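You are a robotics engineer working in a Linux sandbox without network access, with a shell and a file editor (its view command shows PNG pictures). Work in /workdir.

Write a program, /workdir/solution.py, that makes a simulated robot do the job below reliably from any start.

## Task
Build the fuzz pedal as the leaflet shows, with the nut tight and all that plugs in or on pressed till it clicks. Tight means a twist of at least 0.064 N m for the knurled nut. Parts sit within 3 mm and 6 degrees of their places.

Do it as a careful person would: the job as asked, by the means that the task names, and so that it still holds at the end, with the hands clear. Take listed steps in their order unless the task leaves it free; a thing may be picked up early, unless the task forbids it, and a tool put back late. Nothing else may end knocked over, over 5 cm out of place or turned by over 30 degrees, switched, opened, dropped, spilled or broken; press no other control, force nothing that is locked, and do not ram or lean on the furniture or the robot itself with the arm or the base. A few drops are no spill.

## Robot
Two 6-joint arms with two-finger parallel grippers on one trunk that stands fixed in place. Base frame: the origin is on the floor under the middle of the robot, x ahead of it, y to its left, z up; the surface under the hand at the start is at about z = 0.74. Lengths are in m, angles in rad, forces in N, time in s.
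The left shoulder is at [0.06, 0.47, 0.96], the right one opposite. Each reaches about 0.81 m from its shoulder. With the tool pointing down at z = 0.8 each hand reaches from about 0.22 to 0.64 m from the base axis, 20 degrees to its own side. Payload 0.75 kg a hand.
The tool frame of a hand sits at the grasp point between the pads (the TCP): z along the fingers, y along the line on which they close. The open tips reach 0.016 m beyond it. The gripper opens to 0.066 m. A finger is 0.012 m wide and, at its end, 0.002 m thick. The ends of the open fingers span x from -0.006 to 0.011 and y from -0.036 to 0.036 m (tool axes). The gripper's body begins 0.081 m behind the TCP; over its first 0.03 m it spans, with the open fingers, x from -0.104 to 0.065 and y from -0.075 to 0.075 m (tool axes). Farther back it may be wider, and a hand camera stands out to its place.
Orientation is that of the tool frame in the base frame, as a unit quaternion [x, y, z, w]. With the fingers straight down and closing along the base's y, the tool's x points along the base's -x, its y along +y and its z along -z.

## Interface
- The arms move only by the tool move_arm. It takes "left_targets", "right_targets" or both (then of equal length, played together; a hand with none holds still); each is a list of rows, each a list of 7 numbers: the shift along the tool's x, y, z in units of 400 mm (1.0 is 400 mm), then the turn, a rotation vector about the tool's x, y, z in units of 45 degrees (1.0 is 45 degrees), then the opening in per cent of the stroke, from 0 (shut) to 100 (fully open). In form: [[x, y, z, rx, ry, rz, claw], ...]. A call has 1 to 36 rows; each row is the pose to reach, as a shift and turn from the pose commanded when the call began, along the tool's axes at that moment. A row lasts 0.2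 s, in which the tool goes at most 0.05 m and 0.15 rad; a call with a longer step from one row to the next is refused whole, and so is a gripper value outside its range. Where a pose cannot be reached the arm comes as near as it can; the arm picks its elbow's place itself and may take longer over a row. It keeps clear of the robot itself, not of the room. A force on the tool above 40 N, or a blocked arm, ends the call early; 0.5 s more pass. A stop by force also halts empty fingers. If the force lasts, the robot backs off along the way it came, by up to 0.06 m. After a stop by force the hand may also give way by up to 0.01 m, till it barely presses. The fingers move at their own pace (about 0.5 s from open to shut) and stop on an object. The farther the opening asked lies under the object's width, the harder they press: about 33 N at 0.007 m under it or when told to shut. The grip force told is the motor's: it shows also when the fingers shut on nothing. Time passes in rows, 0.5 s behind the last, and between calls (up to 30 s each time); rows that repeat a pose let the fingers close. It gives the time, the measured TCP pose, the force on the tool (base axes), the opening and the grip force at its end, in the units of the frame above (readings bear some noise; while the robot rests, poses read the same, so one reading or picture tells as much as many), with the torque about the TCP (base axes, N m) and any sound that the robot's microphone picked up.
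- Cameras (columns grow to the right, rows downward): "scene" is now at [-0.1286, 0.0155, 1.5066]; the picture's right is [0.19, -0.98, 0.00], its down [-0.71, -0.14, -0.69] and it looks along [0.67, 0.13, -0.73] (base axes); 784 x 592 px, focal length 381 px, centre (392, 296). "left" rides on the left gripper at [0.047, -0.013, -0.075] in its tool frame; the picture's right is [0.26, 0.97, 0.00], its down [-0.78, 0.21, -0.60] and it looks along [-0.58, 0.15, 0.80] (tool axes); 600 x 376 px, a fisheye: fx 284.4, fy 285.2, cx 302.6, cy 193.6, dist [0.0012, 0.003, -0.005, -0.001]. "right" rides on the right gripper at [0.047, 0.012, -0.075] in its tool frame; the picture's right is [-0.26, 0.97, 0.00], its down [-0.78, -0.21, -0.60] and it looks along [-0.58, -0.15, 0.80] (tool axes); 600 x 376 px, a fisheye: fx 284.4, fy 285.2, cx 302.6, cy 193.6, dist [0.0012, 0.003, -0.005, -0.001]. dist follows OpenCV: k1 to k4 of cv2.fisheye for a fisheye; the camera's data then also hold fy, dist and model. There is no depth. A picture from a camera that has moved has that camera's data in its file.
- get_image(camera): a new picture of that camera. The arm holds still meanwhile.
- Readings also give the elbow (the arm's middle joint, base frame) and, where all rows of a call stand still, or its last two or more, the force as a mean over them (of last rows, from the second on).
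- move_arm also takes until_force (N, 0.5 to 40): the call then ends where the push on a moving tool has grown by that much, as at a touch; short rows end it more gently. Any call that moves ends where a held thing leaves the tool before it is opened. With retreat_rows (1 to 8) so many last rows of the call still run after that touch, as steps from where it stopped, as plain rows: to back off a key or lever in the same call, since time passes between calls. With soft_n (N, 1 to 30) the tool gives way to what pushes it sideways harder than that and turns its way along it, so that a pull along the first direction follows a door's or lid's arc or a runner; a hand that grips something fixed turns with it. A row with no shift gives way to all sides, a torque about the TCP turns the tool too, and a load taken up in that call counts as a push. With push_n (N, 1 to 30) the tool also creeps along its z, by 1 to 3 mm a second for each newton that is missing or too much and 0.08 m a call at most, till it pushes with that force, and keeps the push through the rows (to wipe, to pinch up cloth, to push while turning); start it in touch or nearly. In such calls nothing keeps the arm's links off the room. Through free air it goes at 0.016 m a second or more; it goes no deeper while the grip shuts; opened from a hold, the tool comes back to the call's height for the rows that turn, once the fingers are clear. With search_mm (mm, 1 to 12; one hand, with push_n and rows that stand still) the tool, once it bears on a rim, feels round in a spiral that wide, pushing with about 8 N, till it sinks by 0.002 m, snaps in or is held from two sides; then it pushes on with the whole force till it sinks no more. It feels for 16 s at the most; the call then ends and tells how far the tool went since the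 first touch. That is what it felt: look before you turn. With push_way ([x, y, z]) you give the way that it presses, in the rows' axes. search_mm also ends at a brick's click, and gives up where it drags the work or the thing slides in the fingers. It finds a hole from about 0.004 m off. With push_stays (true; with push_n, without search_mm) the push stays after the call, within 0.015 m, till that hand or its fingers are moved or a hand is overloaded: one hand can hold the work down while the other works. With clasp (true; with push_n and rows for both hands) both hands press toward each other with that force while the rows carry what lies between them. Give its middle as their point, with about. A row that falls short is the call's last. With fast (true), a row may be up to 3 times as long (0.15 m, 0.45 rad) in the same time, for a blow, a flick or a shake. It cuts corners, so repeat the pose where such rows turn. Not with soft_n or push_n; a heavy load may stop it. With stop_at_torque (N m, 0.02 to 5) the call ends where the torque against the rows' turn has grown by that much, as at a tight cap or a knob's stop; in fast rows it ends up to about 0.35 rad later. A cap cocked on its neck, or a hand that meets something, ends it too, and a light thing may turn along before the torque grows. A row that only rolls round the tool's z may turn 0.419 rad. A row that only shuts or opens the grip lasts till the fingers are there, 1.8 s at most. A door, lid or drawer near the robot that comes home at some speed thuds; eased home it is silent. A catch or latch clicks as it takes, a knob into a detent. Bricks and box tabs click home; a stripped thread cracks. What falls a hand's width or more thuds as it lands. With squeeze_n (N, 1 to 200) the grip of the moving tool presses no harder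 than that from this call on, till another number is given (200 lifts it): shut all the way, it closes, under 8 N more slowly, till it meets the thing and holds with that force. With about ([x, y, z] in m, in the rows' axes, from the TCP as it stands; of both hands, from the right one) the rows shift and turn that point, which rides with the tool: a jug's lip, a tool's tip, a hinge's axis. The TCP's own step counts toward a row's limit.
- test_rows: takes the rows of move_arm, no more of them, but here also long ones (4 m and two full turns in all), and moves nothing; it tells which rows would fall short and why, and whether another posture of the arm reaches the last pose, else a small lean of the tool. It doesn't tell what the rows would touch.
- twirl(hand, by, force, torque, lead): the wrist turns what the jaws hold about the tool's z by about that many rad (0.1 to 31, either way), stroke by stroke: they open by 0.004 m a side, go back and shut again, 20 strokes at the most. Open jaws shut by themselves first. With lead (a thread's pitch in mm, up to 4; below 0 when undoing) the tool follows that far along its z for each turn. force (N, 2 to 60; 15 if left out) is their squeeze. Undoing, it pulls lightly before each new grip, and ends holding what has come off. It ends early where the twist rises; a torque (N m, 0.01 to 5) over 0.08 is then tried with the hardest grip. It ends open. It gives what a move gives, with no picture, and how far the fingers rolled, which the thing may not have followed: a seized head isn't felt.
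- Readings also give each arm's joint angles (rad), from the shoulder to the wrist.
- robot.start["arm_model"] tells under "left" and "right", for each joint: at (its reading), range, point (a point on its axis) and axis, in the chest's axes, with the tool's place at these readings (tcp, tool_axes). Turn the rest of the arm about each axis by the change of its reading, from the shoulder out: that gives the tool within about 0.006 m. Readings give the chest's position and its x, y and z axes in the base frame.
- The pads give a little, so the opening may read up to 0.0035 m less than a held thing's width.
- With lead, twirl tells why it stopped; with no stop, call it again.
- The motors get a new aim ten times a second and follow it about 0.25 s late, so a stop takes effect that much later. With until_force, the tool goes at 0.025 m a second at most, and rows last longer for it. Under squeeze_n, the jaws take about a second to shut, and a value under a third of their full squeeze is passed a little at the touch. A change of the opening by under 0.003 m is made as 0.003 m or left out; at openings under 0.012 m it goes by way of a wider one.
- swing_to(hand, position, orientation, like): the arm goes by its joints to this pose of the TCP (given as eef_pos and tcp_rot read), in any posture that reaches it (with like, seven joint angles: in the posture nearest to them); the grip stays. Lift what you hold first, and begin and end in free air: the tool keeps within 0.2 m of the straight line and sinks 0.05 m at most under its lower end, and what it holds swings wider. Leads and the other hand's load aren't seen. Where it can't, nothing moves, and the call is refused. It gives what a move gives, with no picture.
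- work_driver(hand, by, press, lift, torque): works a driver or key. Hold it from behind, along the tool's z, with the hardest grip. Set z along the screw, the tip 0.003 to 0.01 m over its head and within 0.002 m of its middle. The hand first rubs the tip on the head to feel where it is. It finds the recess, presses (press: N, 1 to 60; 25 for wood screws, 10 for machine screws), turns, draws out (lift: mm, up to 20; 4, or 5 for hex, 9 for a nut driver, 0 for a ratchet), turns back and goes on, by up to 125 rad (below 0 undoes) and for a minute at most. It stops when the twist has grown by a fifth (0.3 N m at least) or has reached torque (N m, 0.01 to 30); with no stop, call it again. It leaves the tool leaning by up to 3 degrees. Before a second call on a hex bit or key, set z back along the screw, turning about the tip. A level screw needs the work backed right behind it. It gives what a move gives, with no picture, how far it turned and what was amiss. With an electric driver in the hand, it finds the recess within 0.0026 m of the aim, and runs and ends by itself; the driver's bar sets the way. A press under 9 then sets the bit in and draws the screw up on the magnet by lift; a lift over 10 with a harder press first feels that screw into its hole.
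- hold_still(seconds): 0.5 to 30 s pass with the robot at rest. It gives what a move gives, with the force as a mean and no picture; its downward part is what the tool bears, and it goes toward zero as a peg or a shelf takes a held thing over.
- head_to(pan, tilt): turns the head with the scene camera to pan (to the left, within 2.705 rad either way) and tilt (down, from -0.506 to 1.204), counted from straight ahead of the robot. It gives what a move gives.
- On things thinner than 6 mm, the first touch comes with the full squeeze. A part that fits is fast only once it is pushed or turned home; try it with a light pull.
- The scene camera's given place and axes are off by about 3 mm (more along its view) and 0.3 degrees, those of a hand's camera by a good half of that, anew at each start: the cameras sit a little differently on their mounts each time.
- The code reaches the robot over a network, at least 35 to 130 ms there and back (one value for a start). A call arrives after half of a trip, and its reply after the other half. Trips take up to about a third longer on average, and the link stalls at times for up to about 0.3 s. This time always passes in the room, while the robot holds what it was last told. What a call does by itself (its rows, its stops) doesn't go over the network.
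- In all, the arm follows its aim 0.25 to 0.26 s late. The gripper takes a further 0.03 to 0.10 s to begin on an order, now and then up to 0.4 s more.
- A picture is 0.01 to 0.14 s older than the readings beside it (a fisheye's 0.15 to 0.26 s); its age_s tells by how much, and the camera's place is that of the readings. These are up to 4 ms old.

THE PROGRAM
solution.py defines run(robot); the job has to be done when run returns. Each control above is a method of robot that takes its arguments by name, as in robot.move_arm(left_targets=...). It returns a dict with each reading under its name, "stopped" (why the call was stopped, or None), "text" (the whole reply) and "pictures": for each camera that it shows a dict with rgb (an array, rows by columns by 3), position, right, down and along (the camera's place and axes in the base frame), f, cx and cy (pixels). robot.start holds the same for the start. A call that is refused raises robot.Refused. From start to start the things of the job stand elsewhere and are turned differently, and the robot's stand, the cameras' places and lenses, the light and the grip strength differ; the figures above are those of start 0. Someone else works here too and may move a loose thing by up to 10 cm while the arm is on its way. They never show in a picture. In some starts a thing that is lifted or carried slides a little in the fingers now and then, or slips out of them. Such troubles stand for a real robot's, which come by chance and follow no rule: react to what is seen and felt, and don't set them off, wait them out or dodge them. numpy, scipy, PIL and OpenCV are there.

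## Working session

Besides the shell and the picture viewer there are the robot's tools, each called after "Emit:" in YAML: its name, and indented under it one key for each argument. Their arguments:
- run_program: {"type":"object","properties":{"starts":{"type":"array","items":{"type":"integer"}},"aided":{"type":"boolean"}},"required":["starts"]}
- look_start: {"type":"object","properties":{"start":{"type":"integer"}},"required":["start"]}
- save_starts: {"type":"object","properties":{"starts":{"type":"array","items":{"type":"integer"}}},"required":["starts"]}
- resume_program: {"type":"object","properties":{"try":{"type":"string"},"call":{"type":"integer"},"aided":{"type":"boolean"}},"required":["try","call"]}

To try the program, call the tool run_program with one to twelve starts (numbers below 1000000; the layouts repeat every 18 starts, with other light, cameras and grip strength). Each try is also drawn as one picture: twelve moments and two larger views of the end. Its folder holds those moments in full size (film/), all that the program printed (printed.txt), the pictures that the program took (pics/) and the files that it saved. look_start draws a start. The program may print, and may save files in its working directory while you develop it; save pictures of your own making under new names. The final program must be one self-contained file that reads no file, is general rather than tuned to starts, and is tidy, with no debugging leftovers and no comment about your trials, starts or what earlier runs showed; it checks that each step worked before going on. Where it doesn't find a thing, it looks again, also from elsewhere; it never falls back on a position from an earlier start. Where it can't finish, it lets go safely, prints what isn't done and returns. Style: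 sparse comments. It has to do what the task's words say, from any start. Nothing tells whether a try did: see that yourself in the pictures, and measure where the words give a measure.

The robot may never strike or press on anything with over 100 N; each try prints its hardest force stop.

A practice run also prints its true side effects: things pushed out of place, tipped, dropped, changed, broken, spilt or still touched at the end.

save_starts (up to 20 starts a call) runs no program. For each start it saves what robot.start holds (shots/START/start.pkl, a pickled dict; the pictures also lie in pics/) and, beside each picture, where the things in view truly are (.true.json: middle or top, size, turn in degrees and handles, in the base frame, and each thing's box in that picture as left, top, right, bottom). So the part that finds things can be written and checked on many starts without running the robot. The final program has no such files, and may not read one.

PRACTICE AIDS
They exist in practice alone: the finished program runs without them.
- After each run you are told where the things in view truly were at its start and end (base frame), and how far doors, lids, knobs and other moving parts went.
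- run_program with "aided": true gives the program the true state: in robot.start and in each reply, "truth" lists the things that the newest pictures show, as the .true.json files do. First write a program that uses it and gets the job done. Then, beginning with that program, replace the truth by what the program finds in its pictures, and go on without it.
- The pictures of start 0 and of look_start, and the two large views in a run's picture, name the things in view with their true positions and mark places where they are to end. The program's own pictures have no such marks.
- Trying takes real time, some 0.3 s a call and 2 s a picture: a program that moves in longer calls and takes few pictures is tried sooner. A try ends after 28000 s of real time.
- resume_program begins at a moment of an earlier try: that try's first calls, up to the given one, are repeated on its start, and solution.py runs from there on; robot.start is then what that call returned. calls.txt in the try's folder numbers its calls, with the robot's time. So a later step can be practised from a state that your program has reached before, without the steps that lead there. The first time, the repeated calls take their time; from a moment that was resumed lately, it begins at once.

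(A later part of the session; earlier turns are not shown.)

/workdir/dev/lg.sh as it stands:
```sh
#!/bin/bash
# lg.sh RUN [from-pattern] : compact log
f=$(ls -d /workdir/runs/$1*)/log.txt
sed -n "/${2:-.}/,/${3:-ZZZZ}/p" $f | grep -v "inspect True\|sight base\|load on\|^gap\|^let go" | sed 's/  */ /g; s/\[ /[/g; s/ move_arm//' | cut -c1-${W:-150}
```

```bash
cd /workdir && for s in 5 7 8 9; do grep -A1 "twists" runs/052_start$s/log.txt | grep -v "note\|^--\|heard\|checkpoint" | tail -3 | tr -d '\n' | sed 's/  */ /g; s/ 0\./ ./g; s/twists/\n/g'; echo; done; for s in 5 8; do dev/lg.sh 052_start$s "===== cover" "NUT" | cut -c1-100 | grep -v locate; done
```

```text
 
 [ .05 .08 .02 .07 -0.01 .08 .08 .06 -0.06 .08 .08 .01] [ .36 -0.11 -1.44] .02 
 [0.07 .07 .06 .06 .09 .12 .07 .02 .06 .08 .03 .01 .1 .07 .06 .05 .04 .06 .02 .02 .01 .05 .05 .07 .04 .02 .02 .01 .04 .02 .01 .04 .09 .02 .06 .05 .04 .08 .17] [ .21 -0.22 -1.93] .0192 
 [0.04 .1 .17 .18 .18 .16] [ 1.05 .58 -1.55] .0192
 
 [0.07 .05 .09 .1 .03 .03 .08 .05 .04 .06 .02 .06] [ .49 -1.72 -3.08] .0196 
 [0.06 .04 .11 .06 .08 .1 .09 .09 .06 .03 .05 .06 .09 .08 .06 .04 .05 .03 .06 .04 .04 .04 .05 .03 .02 . .03 .04 .05 .06 .06 .07 .06 .04 .07 .08 .04 .07 .12] [ .76 .08 -1.17] .0192 
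 [0.09 .12 .13 .07 .17 .19 .19 .15] [ 2.35 -0.29 -1.37] .0192
 
 [0.05 .06 .06 .04 .04 .04 .06 .04 .04 .08 .07 .06] [-0.18 -0.16 -3.07] .0197 
 [0.11 .06 .05 .08 .07 .04 .06 .06 .09 .05 .09 .05 .04 .08 .05 .04 .07 .05 .07 .02 .06 .07 .07 .06 .09 .05 .07 .05 .07 .04 .04 .07 .03 .1 .05 .11 .06 .11 .07] [ .29 -0.1 -0.93] .0192 
 [0.13 .14 .15 .18 .16] [-0.69 -1.44 -0.35] .0197
 
 [0.05 .03 .03 .04 .04 .08 .05 .07 .02 .05 .03 .09] [ .4 -1.44 -2.95] .0196 
 [0.06 .09 .08 .06 .06 .08 .09 .04 .08 .08 .04 .04 .05 .03 .08 .04 .09 .05 .03 .09 .03 .05 .08 .05 .05 .05 .04 .05 .05 .07 .04 .1 .08 .07 .02 .06 .09 .14 .14 .14 .16] [ .44 -0.33 -2.34] .0193
===== cover
take right cover miss [-0.01 0.38 0.37] tilt 6
ABOVE [-0.72 0.78 29.13]
ENTER 21.5 [0.87 0.8 22.95] [0.2 1.2 -0.5]
ENTER 17.0 [0.68 0.48 17.94] [-0.7 0.5 0.3]
ENTER 12.5 [0.81 0.26 13.72] [0.3 0. -0.1]
ENTER 8.0 [0.44 0.01 8.48] [-2.7 -6.7 1.7]
ENTER 3.5 [0.25 0.16 4.93] [-0.2 0.1 1.9]
ENTER -1.0 [0.62 0.87 3.43] [-0.1 -0.6 3. ]
PRESS 8 [0.52 0.35 0.42] [0.3 -0.8 8.2]
 note 136 check cover score 0.78 d [0.74 -0.1 0.11] [0.17 -0.03 0.21]
== checkpoint 499 cover t=791.2 real=550
===== washer
take right washer miss [-0.45 0.05 0.57] tilt 21
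ABOVE [0.87 -0.58 20.56]
ENTER 15.8 [0.27 -0.44 14.83] [-0.1 -1.3 1.5]
ENTER 11.6 [0.15 -0.21 11.65] [-0.3 -0.1 1.7]
ENTER 7.4 [0.33 0.4 7.56] [0.2 0.8 2.3]
ENTER 3.2 [0.25 0.28 3.85] [-0.5 0.4 1.3]
ENTER -1.0 [0.1 0.29 0.57] [-0.5 -1.6 4.8]
 note 144 check washer score 0.72 d [0.19 0.89 1.49] [-1.74 0.32 -0.06]
== checkpoint 526 washer t=827.2 real=568
===== nut
take right nut miss [-0.35 0.72 1.09] tilt 14
ABOVE [-0.06 0.32 11.71]
ENTER 6.0 [-0.32 -0.15 5.03] [0.9 1.4 1.4]
ENTER 2.5 [-0.93 0.11 4.03] [-3. -5.6 0.9]
ENTER -1.0 [-0.12 -0.94 -1.69] [-0.3 -1.3 0.6]
 note 152 check nut score 0.55 d [0. -0.06 6.19] [-0.09 -0.32 -0.71]
== checkpoint 549 nut on t=856.3 real=583
 note 154 check nut score 0.44 d [0.04 -0.31 6.22] [0.02 0.18 0.11]
 [559] heard: pop
NUT 0.0 6.2 gap 0.0196 [-0.26 -0.78 0.9 ]
===== cover
take right cover miss [0.49 0.21 0.79] tilt 14
 slid? 0.31 0.61 [1.77 -0.08 3.26 -0.19 2.15 -0.28]
ABOVE [0.34 0.68 28.91]
ENTER 21.5 [1.03 1.61 28.76] [-0.6 -1.3 11. ]
 slid? 0.28 0.6 [1.64 -0.09 3.33 -0.19 2.3 -0.23]
ABOVE [1.25 -0.55 29.52]
ENTER 21.5 [0.94 0.06 21.45] [1.3 0.5 0.7]
ENTER 17.0 [0.35 0.37 17.06] [-0.9 -2.9 -0.1]
ENTER 12.5 [0.87 0.62 14.72] [-3.5 -4.8 1.3]
ENTER 8.0 [0.86 0.37 9.58] [1.1 0.2 3.4]
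ENTER 3.5 [0.72 0.78 8.19] [-4.1 -6.6 5.3]
ABOVE [-0.84 0.99 30.78]
ENTER 21.5 [0.94 0.6 22.15] [-0.5 -1.5 0. ]
ENTER 17.0 [1.01 1.97 19.42] [-0.8 -1.2 1.7]
ENTER 12.5 [-0.34 -0.98 10.88] [-2.1 -2. 0.2]
ENTER 8.0 [0.27 -0.33 8.14] [-0.1 0. 0.5]
ENTER 3.5 [1.01 -0.12 5.27] [-3.1 -5.1 3.1]
ENTER -1.0 [1.36 0.82 3.11] [-3.8 -8.4 4.7]
PRESS 8 [1.57 0.42 2.21] [0.3 -0.2 12.1]
PRESS 14 [1.57 0.42 2.21] [0.3 -0.3 18.1]
PRESS 20 [1.6 0.33 2.12] [1.8 4.4 22.5]
PRESS 26 [1.63 0.21 2.12] [0.8 4.8 27.7]
 note 146 check cover score 0.75 d [0.49 0.75 -0.05] [0.02 0.4 -0.23]
== checkpoint 563 cover t=905.5 real=634
===== washer
take right washer miss [1.16 0.88 1.31] tilt 0
ABOVE [0.33 -0.29 22.98]
ENTER 15.8 [-0.1 0.16 16.66] [0.5 -0.3 0.9]
ENTER 11.6 [0.02 0.34 12.45] [1. 0.8 2.6]
ENTER 7.4 [-0.77 0.74 8.61] [-0.8 -0.3 4.2]
ENTER 3.2 [-0.58 0.96 8.53] [-1.6 -1.5 9. ]
ABOVE [-1.04 -0.61 21.03]
ENTER 15.8 [0.26 0.13 16.95] [-1.2 -3.2 1.3]
 [594] heard: pop
ENTER 11.6 [0.49 0.39 12.73] [-1.7 -5.5 1. ]
 [595] heard: snap
ENTER 7.4 [-0.49 -0.49 7.3 ] [-0.3 -0.9 0.8]
ENTER 3.2 [-0.15 -0.47 3.52] [-0.5 0.9 1.1]
ENTER -1.0 [-0.22 -0.23 0.75] [-0.5 0.4 5.1]
 note 158 check washer score 0.80 d [-0.17 -0.5 0.84] [0.94 -0.28 0.57]
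== checkpoint 602 washer t=955.6 real=661
===== nut
take right nut miss [1.18 0.16 0.18] tilt 0
ABOVE [-0.73 -0.05 11.36]
ENTER 6.0 [-0.36 -0.89 5.15] [-0.9 0.2 1.8]
ENTER 2.5 [0.08 0.16 2.58] [-1.5 -3.2 1. ]
ENTER -1.0 [0.95 1.76 0.14] [0.6 0.9 2.1]
 note 166 check nut score 0.49 d [0.13 0.37 6.02] [0.07 0.26 0.52]
== checkpoint 624 nut on t=984.5 real=677
 note 168 check nut score 0.48 d [0.12 -0.04 5.81] [0.02 -0.06 0.38]
 [634] heard: pop
NUT 0.0 5.8 gap 0.0192 [0.3 -0.24 0.18]
```

```bash
cd /workdir && dev/lg.sh 052_start11 "===== transistor 1" "===== transistor 2" | cut -c1-110 | tail -32; dev/lg.sh 052_start7 "===== transistor 1" "===== transistor 2" | cut -c1-110 | tail -14; sed -n '/===== transistor 1/,/===== transistor 2/p' runs/052_start11/log.txt | grep "note\|let go" | tail -12 | sed 's/  */ /g' | cut -c1-100
```

```text
===== transistor 1
 note 19 locate transistor 1 score 0.72 d [-0.08 0.33 -0.05] [0.33 -0.17 -0.3 ]
take left transistor 1 miss [-0.99 0.59 -0.23] tilt 21
put [-2.17 2.08 -0.58] [-4.5 2.6 7.9] tilt 56
 note 22 locate transistor 1 score 0.71 d [-3.11 -3.05 0. ] [0.13 -0.35 -1.37]
take left transistor 1 miss [-0.19 -0.62 1.37] tilt 0
 slid? 0.29 0.29 [0.1 0.32 2.64 2.29 1.94 1.31]
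AGAIN [1.36 -0.86 8.74]
ABOVE [-0.12 -0.13 4.92]
ENTER -1.0 [-0.37 0.15 1.02] [-2.6 3.9 6.5]
PRESS 8 [-0.05 -0.3 0.69] [-2.1 1.2 11.2]
 [162] heard: snap
PRESS 14 [0.19 -0.5 -0.02] [2.6 -2.8 18. ]
 [164] heard: pop
 note 33 check transistor 1 score 0.57 d [0.26 -0.52 0.46] [-0.08 -0.05 -0.41]
PUSH transistor 1 8 [1.46 -2.73 0.53] [0.7 -1.9 11.7]
PUSH transistor 1 14 [1.58 -3.28 0.2 ] [1.5 -2.6 18.7]
PUSH transistor 1 20 [1.49 -3.07 -0.05] [-0.3 0.2 21.7]
PUSH transistor 1 24 [1.53 -2.98 -0.16] [-0.2 -0.9 25.6]
PUSH battery 8 [-0.44 -0.59 0.18] [1.6 -0.8 10.8]
PUSH battery 14 [-0.4 -0.59 -0.06] [-0.3 0.2 16.5]
PUSH battery 20 [-0.24 -0.59 -0.2 ] [4.4 -3.8 22.5]
PUSH battery 24 [0.11 -0.5 -0.41] [2. -3.1 27.1]
PUSH board 8 [-0.77 0.22 -0.36] [1.1 -1.2 12.7]
PUSH board 14 [-0.8 0.28 -0.58] [1.4 -1.4 17. ]
PUSH board 20 [-0.65 0.17 -0.69] [1.9 -2.1 24.5]
PUSH board 24 [-0.55 0.27 -0.79] [0.8 -0.8 27.5]
PUSH transistor 1 8 [0.6 -1.08 0.85] [1.6 0.5 10.7]
 [216] heard: snap
PUSH transistor 1 14 [1.52 -1.33 -0.13] [2. -1.9 15.5]
== checkpoint 218 transistor 1 t=364.6 real=315
===== transistor 2
 note 28 locate transistor 1 score 0.70 d [-3.65 -0.7 -0.04] [-0.08 -0.43 -2.37]
take right transistor 1 miss [0.34 0.25 1.4 ] tilt 7
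ABOVE [-0.02 -0.53 5.7 ]
ENTER -1.0 [0.8 0.98 0.69] [-0.3 -0.6 4.8]
PRESS 8 [0.85 0.89 0.3 ] [1. 1.7 12.8]
 [184] heard: snap
PRESS 14 [0.96 0.77 -0.17] [0.8 0.8 17.3]
 [186] heard: pop
 note 35 check transistor 1 score 0.65 d [-0.2 0.11 0.29] [0.39 0.56 1.71]
PUSH transistor 1 8 [1.34 1.28 0.97] [2.7 4.4 12.2]
 [199] heard: snap
PUSH transistor 1 14 [1.29 0.77 -0.12] [2.5 3.2 17.1]
== checkpoint 201 transistor 1 t=356.3 real=321
===== transistor 2
 note 27 sight base score 0.59 d [-0.05 -0.21 0.26] [-0.16 -0.58 -0.17]
 note 28 inspect True transistor 1 score 0.43 d [ 0.69 -0.12 0.02] [-0.08 -0.1 0.43]
 note 29 sight base score 0.60 d [ 0.05 -0. 0.36] [0.21 0.21 0.04]
 note 30 inspect True transistor 1 score 0.44 d [0.71 0. 0.01] [-0.09 -0.15 0.12]
 note 31 sight base score 0.59 d [ 0.13 0.2 -0.6 ] [ 0.16 0.17 -0.01]
let go 0.02 0.1
 note 32 sight base score 0.62 d [-0.53 0.04 0.4 ] [0.29 0.16 0.06]
 note 33 check transistor 1 score 0.57 d [ 0.26 -0.52 0.46] [-0.08 -0.05 -0.41]
 note 34 sight base score 0.62 d [ 0.46 -0.23 -0.34] [-0.22 0.13 0.04]
 note 35 sight base score 0.65 d [-0.7 0.31 -0.09] [-0.41 -0.56 0.08]
 note 36 sight base score 0.62 d [ 1. -0.12 -0. ] [ 0.16 -0.19 -0.12]
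 note 37 sight base score 0.63 d [-0.59 -0.12 0.32] [0.31 0.73 0.14]
```

```bash
cd /workdir && wc -l src/*.py && cat src/a_geom.py src/b_model.py src/c_parts.py
```

```text
    91 src/a_geom.py
   152 src/b_model.py
   151 src/c_parts.py
   198 src/d_vision.py
    97 src/e_fit.py
   237 src/f_arm.py
   299 src/g_find.py
   111 src/h_plan.py
   254 src/i_moves.py
   496 src/j_job.py
  2086 total
"""Builds the fuzz pedal with two arms, steering by models of the parts fitted to the camera pictures."""
import copy
import itertools
import re
from contextlib import contextmanager, suppress
from functools import cached_property
from math import atan2, cos, hypot, pi, sin

import cv2
import numpy as np
from scipy import ndimage
from scipy.spatial import ConvexHull
from scipy.spatial.transform import Rotation

MM = 1e-3
DEG = pi / 180
TABLE = 0.74
UP = np.array([0.0, 0.0, 1.0])
HANDS = ("left", "right")


# ---------------------------------------------------------------- geometry

def unit(v):
    v = np.asarray(v, float)
    return v / (np.linalg.norm(v, axis=-1, keepdims=True) + 1e-12)


def rot(v):
    return cv2.Rodrigues(np.array(v, float))[0]


def rotvec(R):
    return Rotation.from_matrix(R).as_rotvec()


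def rot_x(a):
    return np.array([[1, 0, 0], [0, cos(a), -sin(a)], [0, sin(a), cos(a)]])


def rot_y(a):
    return np.array([[cos(a), 0, sin(a)], [0, 1, 0], [-sin(a), 0, cos(a)]])


def rot_z(a):
    return np.array([[cos(a), -sin(a), 0], [sin(a), cos(a), 0], [0, 0, 1]])


def pose(p=(0, 0, 0), R=np.eye(3)):
    T = np.eye(4)
    T[:3, :3], T[:3, 3] = R, p
    return T


def inv(T):
    return pose(-T[:3, :3].T @ T[:3, 3], T[:3, :3].T)


def apply(T, points):
    return np.asarray(points) @ T[:3, :3].T + T[:3, 3]


def nudge(T, d):
    """T shifted by d[:3] and turned by d[3:] about its own origin, in the parent's axes."""
    return pose(T[:3, 3] + d[:3], rot(d[3:]) @ T[:3, :3])


def offset(T, ref):
    """The nudge that takes ref to T."""
    return np.r_[T[:3, 3] - ref[:3, 3], rotvec(T[:3, :3] @ ref[:3, :3].T)]


def raised(T, dz):
    return nudge(T, np.array([0, 0, dz, 0, 0, 0]))


def heading(v):
    return np.arctan2(v[1], v[0])


def wrap(a):
    return (a + pi) % (2 * pi) - pi


def ramp(x, low, high):
    return np.clip((x - low) / (high - low), 0, 1)


def angle_between(a, b):
    return np.arccos(np.clip(unit(a) @ unit(b), -1, 1))


# ---------------------------------------------------------------- solid models (mm)

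PALETTE = {
    "table": (130, 130, 130), "finger": (28, 26, 24), "black": (38, 38, 40), "white": (200, 197, 188),
    "steel": (140, 138, 136), "plate": (120, 118, 116), "hole": (60, 60, 60), "red": (160, 42, 36),
    "yellow": (180, 140, 35), "blue": (47, 73, 155), "purple": (95, 55, 135), "green": (35, 140, 60),
    "board": (45, 100, 58), "gold": (165, 125, 55), "brass": (160, 115, 35), "orange": (205, 100, 40),
    "teal": (32, 85, 122), "cream": (175, 165, 140), "wood": (165, 125, 80), "gap": (110, 110, 110)}
COLOURS = list(PALETTE)


class Prism:
    """A convex solid between two polygons; trust weighs its outline in fits."""

    def __init__(self, low, high, colour, trust=1.0, creases=False, rounding=0.0):
        n = len(low)
        self.colour, self.trust, self.creases, self.rounding = colour, trust, creases, rounding * MM
        self.points = np.vstack([low, high]) * MM
        faces = [[i, (i + 1) % n, (i + 1) % n + n, i + n] for i in range(n)] + [range(n), range(n, 2 * n)]
        self.centre = self.points.mean(0)
        self.radius = np.linalg.norm(self.points - self.centre, axis=1).max()
        planes = []
        for face in faces:
            ring = self.points[list(face)]
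            middle = ring.mean(0)
            normal = unit(np.cross(ring - middle, np.roll(ring, -1, 0) - middle).sum(0) / MM ** 2)
            normal *= np.sign(normal @ (middle - self.centre))
            planes.append([*normal, normal @ middle])
        self.planes = np.array(planes)
        self.edges = np.array([e for i in range(n) for e in (
            (i, (i + 1) % n, i, n), (i + n, (i + 1) % n + n, i, n + 1), (i, i + n, i, (i - 1) % n))])

    def moved(self, T):
        low, high = np.split(apply(T, self.points) / MM, 2)
        return Prism(low, high, self.colour, self.trust, self.creases, self.rounding / MM)


def box(x, y, z0, z1, wx, wy, colour, **kw):
    ring = np.array([[-1, -1], [1, -1], [1, 1], [-1, 1]]) * [wx / 2, wy / 2] + [x, y]
    return Prism(np.c_[ring, [z0] * 4], np.c_[ring, [z1] * 4], colour, **kw)


def disc(x, y, z0, z1, width, colour, top=None, sides=20, turn=np.eye(3), **kw):
    a = np.arange(sides) * 2 * pi / sides
    ring = np.c_[np.cos(a), np.sin(a)] / (1 + np.cos(pi / sides))
    return Prism(np.c_[ring * width + [x, y], [z0] * sides] @ turn.T,
                 np.c_[ring * (top or width) + [x, y], [z1] * sides] @ turn.T, colour, **kw)


def frame(x, y, z0, z1, wx, wy, wall, rim, colour):
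    """Four walls that narrow on the inside from wall to rim."""
    def side(k, width, z):
        a, b = (wy / 2, wx / 2) if k % 2 else (wx / 2, wy / 2)
        return np.array([[a, -b, z], [a, b, z], [a - width, b - width, z], [a - width, width - b, z]]) @ rot_z(k * pi / 2).T + [x, y, 0]

    return [Prism(side(k, wall, z0), side(k, rim, z1), colour) for k in range(4)]


class Model:
    """A set of prisms, packed for ray casting and for sampling its edges."""

    def __init__(self, prisms):
        self.prisms = prisms
        first = np.cumsum([0] + [len(p.points) for p in prisms])
        self.points = np.vstack([p.points for p in prisms])
        self.edges = np.vstack([p.edges[:, :2] + k for p, k in zip(prisms, first)])
        self.normals = np.vstack([p.planes[p.edges[:, 2:], :3] for p in prisms])
        self.owner = np.concatenate([[i] * len(p.edges) for i, p in enumerate(prisms)])
        most = max(len(p.planes) for p in prisms)
        self.planes = np.array([np.resize(p.planes, (most, 4)) for p in prisms])
        self.centres = np.array([p.centre for p in prisms])
        self.radii = np.array([p.radius for p in prisms])
        self.colours = np.array([COLOURS.index(p.colour) for p in prisms])
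        self.trust = np.array([p.trust for p in prisms])
        self.creases = np.array([p.creases for p in prisms])
        self.rounding = np.array([p.rounding for p in prisms])
        self.low, self.high = self.points.min(0), self.points.max(0)
        self.centre = (self.low + self.high) / 2
        self.radius = np.linalg.norm(self.points - self.centre, axis=1).max()

    @cached_property
    def lattice(self):
        """Points that fill the model's bounding box."""
        axes = [np.linspace(a, b, int((b - a) / 0.012) + 2) for a, b in zip(self.low, self.high)]
        return np.stack(np.meshgrid(*axes), -1).reshape(-1, 3)

    def cast(self, origin, rays):
        """Depth and prism index (-1: none) of each ray's first hit."""
        depth, index = np.full(len(rays), np.inf), np.full(len(rays), -1)
        to = self.centres - origin
        ray, k = np.nonzero((to ** 2).sum(1) - np.maximum(rays @ to.T, 0) ** 2 < self.radii ** 2)
        if len(ray):
            gap = (self.planes[..., 3] - self.planes[..., :3] @ origin)[k]
            slope = np.einsum("nkj,nj->nk", self.planes[k, :, :3], rays[ray])
            t = gap / np.where(slope == 0, 1e-12, slope)
            enter, leave = np.where(slope < 0, t, 0).max(1), np.where(slope >= 0, t, np.inf).min(1)
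            hit = np.nonzero(enter < leave)[0]
            hit = hit[np.argsort(-enter[hit])]
            depth[ray[hit]], index[ray[hit]] = enter[hit], k[hit]
        return depth, index

    def distance(self, points):
        """How far each point lies outside the model; never more than it truly does."""
        return (np.einsum("kfj,nj->nkf", self.planes[..., :3], points) - self.planes[..., 3]).max(2).min(1)


class Placed:
    def shift(self, step):
        self.T = nudge(self.T, step)


class Body(Placed):
    """A model at a pose."""

    def __init__(self, name, model, T):
        self.name, self.model, self.T, self.traced = name, model, T, None

    @property
    def centre(self):
        return apply(self.T, self.model.centre)

    def at(self, T):
        return Body(self.name, self.model, T)

    @property
    def points(self):
        return apply(self.T, self.model.points)

    def gap_to(self, points):
        """How far points lie beside what it covers of the table."""
        if self.traced is not self.T:
            self.traced, self.sides = self.T, ConvexHull(self.points[:, :2]).equations
        return (points[..., :2] @ self.sides[:, :2].T + self.sides[:, 2]).max(-1)

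    def distance(self, points):
        return self.model.distance(apply(inv(self.T), points))


def cast(bodies, origin, rays):
    """Depth, body index and prism index of each ray's first hit."""
    depth, which, prism = np.full(len(rays), np.inf), np.full(len(rays), -1), np.full(len(rays), -1)
    for i, body in enumerate(bodies):
        to = body.centre - origin
        near = np.nonzero(to @ to - np.maximum(rays @ to, 0) ** 2 < body.model.radius ** 2)[0]
        if len(near):
            d, k = body.model.cast(apply(inv(body.T), origin), rays[near] @ body.T[:3, :3])
            nearer = d < depth[near]
            near = near[nearer]
            depth[near], which[near], prism[near] = d[nearer], i, k[nearer]
    return depth, which, prism



# ---------------------------------------------------------------- the kit (mm; +y is the pedal's knob end)

SOLID = dict(creases=True, rounding=0.4)
BOARD_Y, BOARD_Z, COVER_Z = 15.5, 14.0, 5.0
SOCKETS = {"red pot": (-13.5, 38.5, 20.8, 20.8), "yellow pot": (13.5, 38.5, 20.8, 20.8),
           "blue pot": (0, 14.5, 20.8, 20.8), "white jack": (-14.5, -9.5, 22.8, 19.8),
           "black jack": (14.5, -9.5, 22.8, 19.8), "switch": (0, -37.5, 21.8, 21.8),
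           "transistor 1": (-18.5, -37.5, 14.8, 14.8), "transistor 2": (18.5, -37.5, 14.8, 14.8)}
UPRIGHT, UPSIDE_DOWN = np.eye(3), rot_x(pi)


class Hold:
    """Where fingers may pinch a part: along one of its axes or any way round (None), tips by depths under centre.

    play is by how many degrees the part may sit askew between them.
    """

    def __init__(self, centre, axis, width, depths, merit=0.0, play=1.0):
        self.centre, self.axis, self.width = np.array(centre) * MM, axis, width * MM
        self.depths, self.merit, self.play = np.array(depths) * MM, merit, play


class Part:
    """A kind of part: its model, its holds, its place on the base, and the ways it can lie on the table.

    area is that of its key colour in mm2; turns counts its equivalent turns about its axis (0: round);
    it is let go drop mm over its place, and meets what takes it entry mm over that.
    """

    def __init__(self, prisms, key, area, holds, place=(0, 0, 0), entry=0.0, yaw=0.0, turns=1, rests=(UPRIGHT,),
                 drop=0.0, clicks=True):
        self.model, self.key, self.area, self.holds, self.turns, self.rests = Model(prisms), key, area, holds, turns, rests
        self.place, self.entry, self.drop, self.clicks = pose(np.array(place) * MM, rot_z(yaw)), entry * MM, drop * MM, clicks


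def base_prisms():
    posts = [(s * 20, y) for s in (-1, 1) for y in (61.1, 30, -30.2)] + [(0, 6), (0, -22)]
    return ([box(0, 0, 0, 4.7, 60, 146, "plate", trust=0), box(0, 0, 4.7, COVER_Z, 60, 146, "steel", trust=0.4),
             box(0, 0, COVER_Z, 8, 53.8, 140.2, "plate", trust=0.3)] +
            frame(0, -54.8, 8, 12.4, 52.6, 30.5, 1.8, 1.5, "black") +
            [disc(y, -x, 8, BOARD_Z, 7.2, "brass", sides=6, turn=rot_z(pi / 2)) for x, y in posts] +
            [disc(s * 20, 30, BOARD_Z, 19.6, 3.9, "brass", top=3.4, sides=8) for s in (-1, 1)] +
            [box(25.1, -54.8 + s * 6.4, 8, 20, 0.8, 5.8, "brass", trust=0.5) for s in (-1, 1)])


def board_prisms():
    colours = {"switch": "purple", "transistor": "gold"}
    prisms = [box(0, 0, 0, 2, 52, 105, "board")]
    for name, (x, y, wx, wy) in SOCKETS.items():
        prisms += frame(x, y, 2, 5.8, wx, wy, 2.25, 1.5, colours.get(name.split()[0], name.split()[0]))
    return prisms + [disc(s * 20, 14.5, 2, 2.05, 4.8, "hole", sides=10, trust=0.5) for s in (-1, 1)]


def cover_prisms():
    holes = [(-13.5, 54, 8), (13.5, 54, 8), (0, 30, 8), (0, -22, 12.5)]
    return [box(0, 0, 0, 30, 60, 146, "orange", **SOLID)] + [disc(x, y, 30, 30.05, w, "hole") for x, y, w in holes]


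def make_kit():
    def socket(name, z=BOARD_Z + 2):
        return SOCKETS[name][0], SOCKETS[name][1] + BOARD_Y, z

    def ring(z0, z1, width, colour, **kw):
        return [disc(0, 0, z0, z1, width, colour, **kw), disc(0, 0, z1, z1 + 0.05, 12.5, "gap")]

    def square(z, width, depths, **kw):
        return [Hold((0, 0, z), axis, width, depths, **kw) for axis in (0, 1)]

    def lengthwise(length, depth):
        return [Hold((0, 0, length / 2), 2, length, [depth, depth - 2.5], -1)]

    on_side, on_face = rot_y(pi / 2), (rot_x(pi / 2), rot_x(-pi / 2))
    kit = {
        "base": Part(base_prisms(), "brass", 40,
                     [Hold((0, -3, 3.5), 0, 60, [2.5]), Hold((0, -8, 11), 1, 35.8, [2], -0.3)]),
        "battery": Part([box(-4.85, 0, 0, 17, 35.3, 26, "teal", **SOLID), box(17.65, 0, 0, 17, 9.7, 26, "cream", **SOLID)] +
                        [box(24, s * 6.4, 5.5, 11.5, 3, 6, "steel", trust=0) for s in (-1, 1)], "teal", 900,
                        [Hold((0, 0, 11), 1, 26, [5.5, 3]), Hold((1.5, 0, 8.5), 0, 48, [3], -1)],
                        (-1.5, -54.8, 8), 4.4, rests=(UPRIGHT, *on_face)),
        "board": Part(board_prisms(), "board", 3000,
                      [Hold((0, 0, 1), 0, 52, [3.5]), Hold((0, 14.5, 4.5), 1, 20.8, [2], -1)], (0, BOARD_Y, BOARD_Z), 6),
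        "switch": Part([box(0, 0, 0, 15, 17, 17, "purple", **SOLID), disc(0, 0, 15, 28.5, 11.6, "steel", trust=0.3),
                        disc(0, 0, 28.5, 34.5, 7, "steel", trust=0, sides=8), disc(0, 0, 34.5, 41, 9.4, "steel", trust=0.3)],
                       "purple", 380, square(8.5, 17, [5.5, 3.5, 1.5]) + lengthwise(41, 4), socket("switch"), 3.8, turns=4,
                       rests=(rot_y(98 * DEG), UPRIGHT)),
        "cover": Part(cover_prisms(), "orange", 9000, [Hold((0, y, 22), 0, 60, [8], -abs(y) / 40) for y in (0, -20, 20)],
                      (0, 0, COVER_Z), 26, clicks=False),
        "washer": Part(ring(0, 1.6, 22, "white"), "white", 240, [Hold((0, 0, 0.8), None, 22, [2])],
                       socket("switch", COVER_Z + 30), 20, turns=0, drop=2.5, clicks=False),
        "nut": Part(ring(0, 8, 20.6, "black"), "black", 280, [Hold((0, 0, 4.5), None, 20.6, [3])],
                    socket("switch", COVER_Z + 33), 9.5, turns=0, rests=(UPRIGHT, on_side), drop=9.5, clicks=False),
        "cap": Part([disc(0, 0, 0, 10.6, 21, "green"), disc(0, 0, 10.6, 12.1, 21, "green", top=18.8, creases=True)],
                    "green", 380, [Hold((0, 0, 7), None, 21, [4])], socket("switch", 51), 6, turns=0, rests=(UPRIGHT, on_side))}
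    for name in ("transistor 1", "transistor 2"):
        kit[name] = Part([box(0, 0, 0, 5.6, 10, 10, "gold", **SOLID), disc(0, 0, 5.6, 14, 8.8, "brass", sides=16, rounding=0.6)],
                         "gold", 150, square(5.5, 10, [4, 3]) + square(8.5, 8.8, [2], play=4) + lengthwise(14, 3),
                         socket(name), 3.8, turns=4, rests=(rot_y(93 * DEG), UPRIGHT, UPSIDE_DOWN))
    for colour, yaw in (("white", pi), ("black", 0)):
        kit[f"{colour} jack"] = Part(
            [box(0, 0, 0, 15, 18, 15, colour, **SOLID), disc(-7.5, 0, 9, 12.2, 7.6, "steel", turn=on_side, sides=10, trust=0.3)],
            colour, 320, [Hold((0, 0, 8), 1, 15, [5, 3, 1]), Hold((1.6, 0, 8), 0, 21.2, [5], -1)], socket(f"{colour} jack"), 3.8, yaw,
            rests=(UPRIGHT, rot_y(-pi / 2)))
    for colour in ("blue", "yellow", "red"):
        kit[f"{colour} pot"] = Part(
            [box(0, 0, 0, 14, 16, 16, colour, **SOLID), disc(0, 0, 14, 20, 7.2, "steel", sides=12, trust=0.3),
             disc(0, 0, 20, 34, 6.2, "steel", sides=12, trust=0.3)],
            colour, 340, square(8, 16, [5, 3, 1]) + lengthwise(34, 5), socket(f"{colour} pot"), 3.8, turns=4,
            rests=(on_side, UPRIGHT))
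        kit[f"{colour} knob"] = Part(
            [disc(0, 0, 0, 15.2, 18.6, colour, top=16.9), disc(0, 0, 15.2, 16, 16.9, colour, top=15.4)],
            colour, 340, [Hold((0, 0, 9), None, 18.2, [7, 5, 3])], socket(f"{colour} pot", 37), 13, rests=(UPRIGHT, rot_y(93 * DEG)))
    return kit


KIT = make_kit()
STANDS = {"washer": Model([box(0, 0, -13, -10, 36, 36, "wood", trust=0.5), box(0, 0, -10, 0, 8, 28, "wood", creases=True)]),
          "board": Model([box(0, 0, -13, -10, 66, 119, "wood", trust=0.3), box(0, 0, -10, 0, 36, 111, "gap", trust=0)])}
ON_STAND = {name: Part(KIT[name].model.prisms + stand.prisms, KIT[name].key, KIT[name].area, [], turns=KIT[name].turns or 2)
            for name, stand in STANDS.items()}


def grid(*axes):
    return np.stack(np.meshgrid(*axes), -1).reshape(-1, len(axes))


# What tells a part's turn where its outline does not: points on it, how they stand out, and the turns to try.
MARKS = {"knob": (grid([0], np.linspace(2.5, 6.5, 9), [16]) * MM, lambda look: -np.hypot(look[:, 0], look[:, 1]), 120),
         "jack": (grid([11.5], np.linspace(-5, 5, 15), [11]) * MM, lambda look: np.abs(np.diff(look[:, 2])), 2),
         "washer": (np.vstack([grid([-4, 4], np.linspace(-13, 13, 14), [-2, -5, -8]),
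                               grid([-3, 0, 3], [-14, 14], [-2, -5, -8])]) * MM, lambda look: -look[:, 2], 4)}


def finger_model(s):
    def section(x0, x1, y0, y1, z):
        return np.array([[x0, s * y0, z], [x1, s * y0, z], [x1, s * y1, z], [x0, s * y1, z]])

    a = np.arange(12) * pi / 6
    knuckle = np.c_[19.5 + 10 * np.cos(a), 0 * a, -53 + 10 * np.sin(a)]
    return Model([Prism(section(-1.7, 8.2, -0.1, 1.45, 16.6), section(-23, 20.2, 5.8, 28, -43.5), "finger"),
                  Prism(knuckle + [0, s * 6, 0], knuckle + [0, s * 25, 0], "finger", trust=0),
                  box(3, s * 17, -90, -43, 46, 22, "finger", trust=0)])


FINGERS = {s: finger_model(s) for s in (-1, 1)}
FINGERTIP = np.array([3.25, 0, 16.6]) * MM


def fingers(gap):
    return [Body(f"finger {s}", model, pose([0, s * gap / 2, 0])) for s, model in FINGERS.items()]
```

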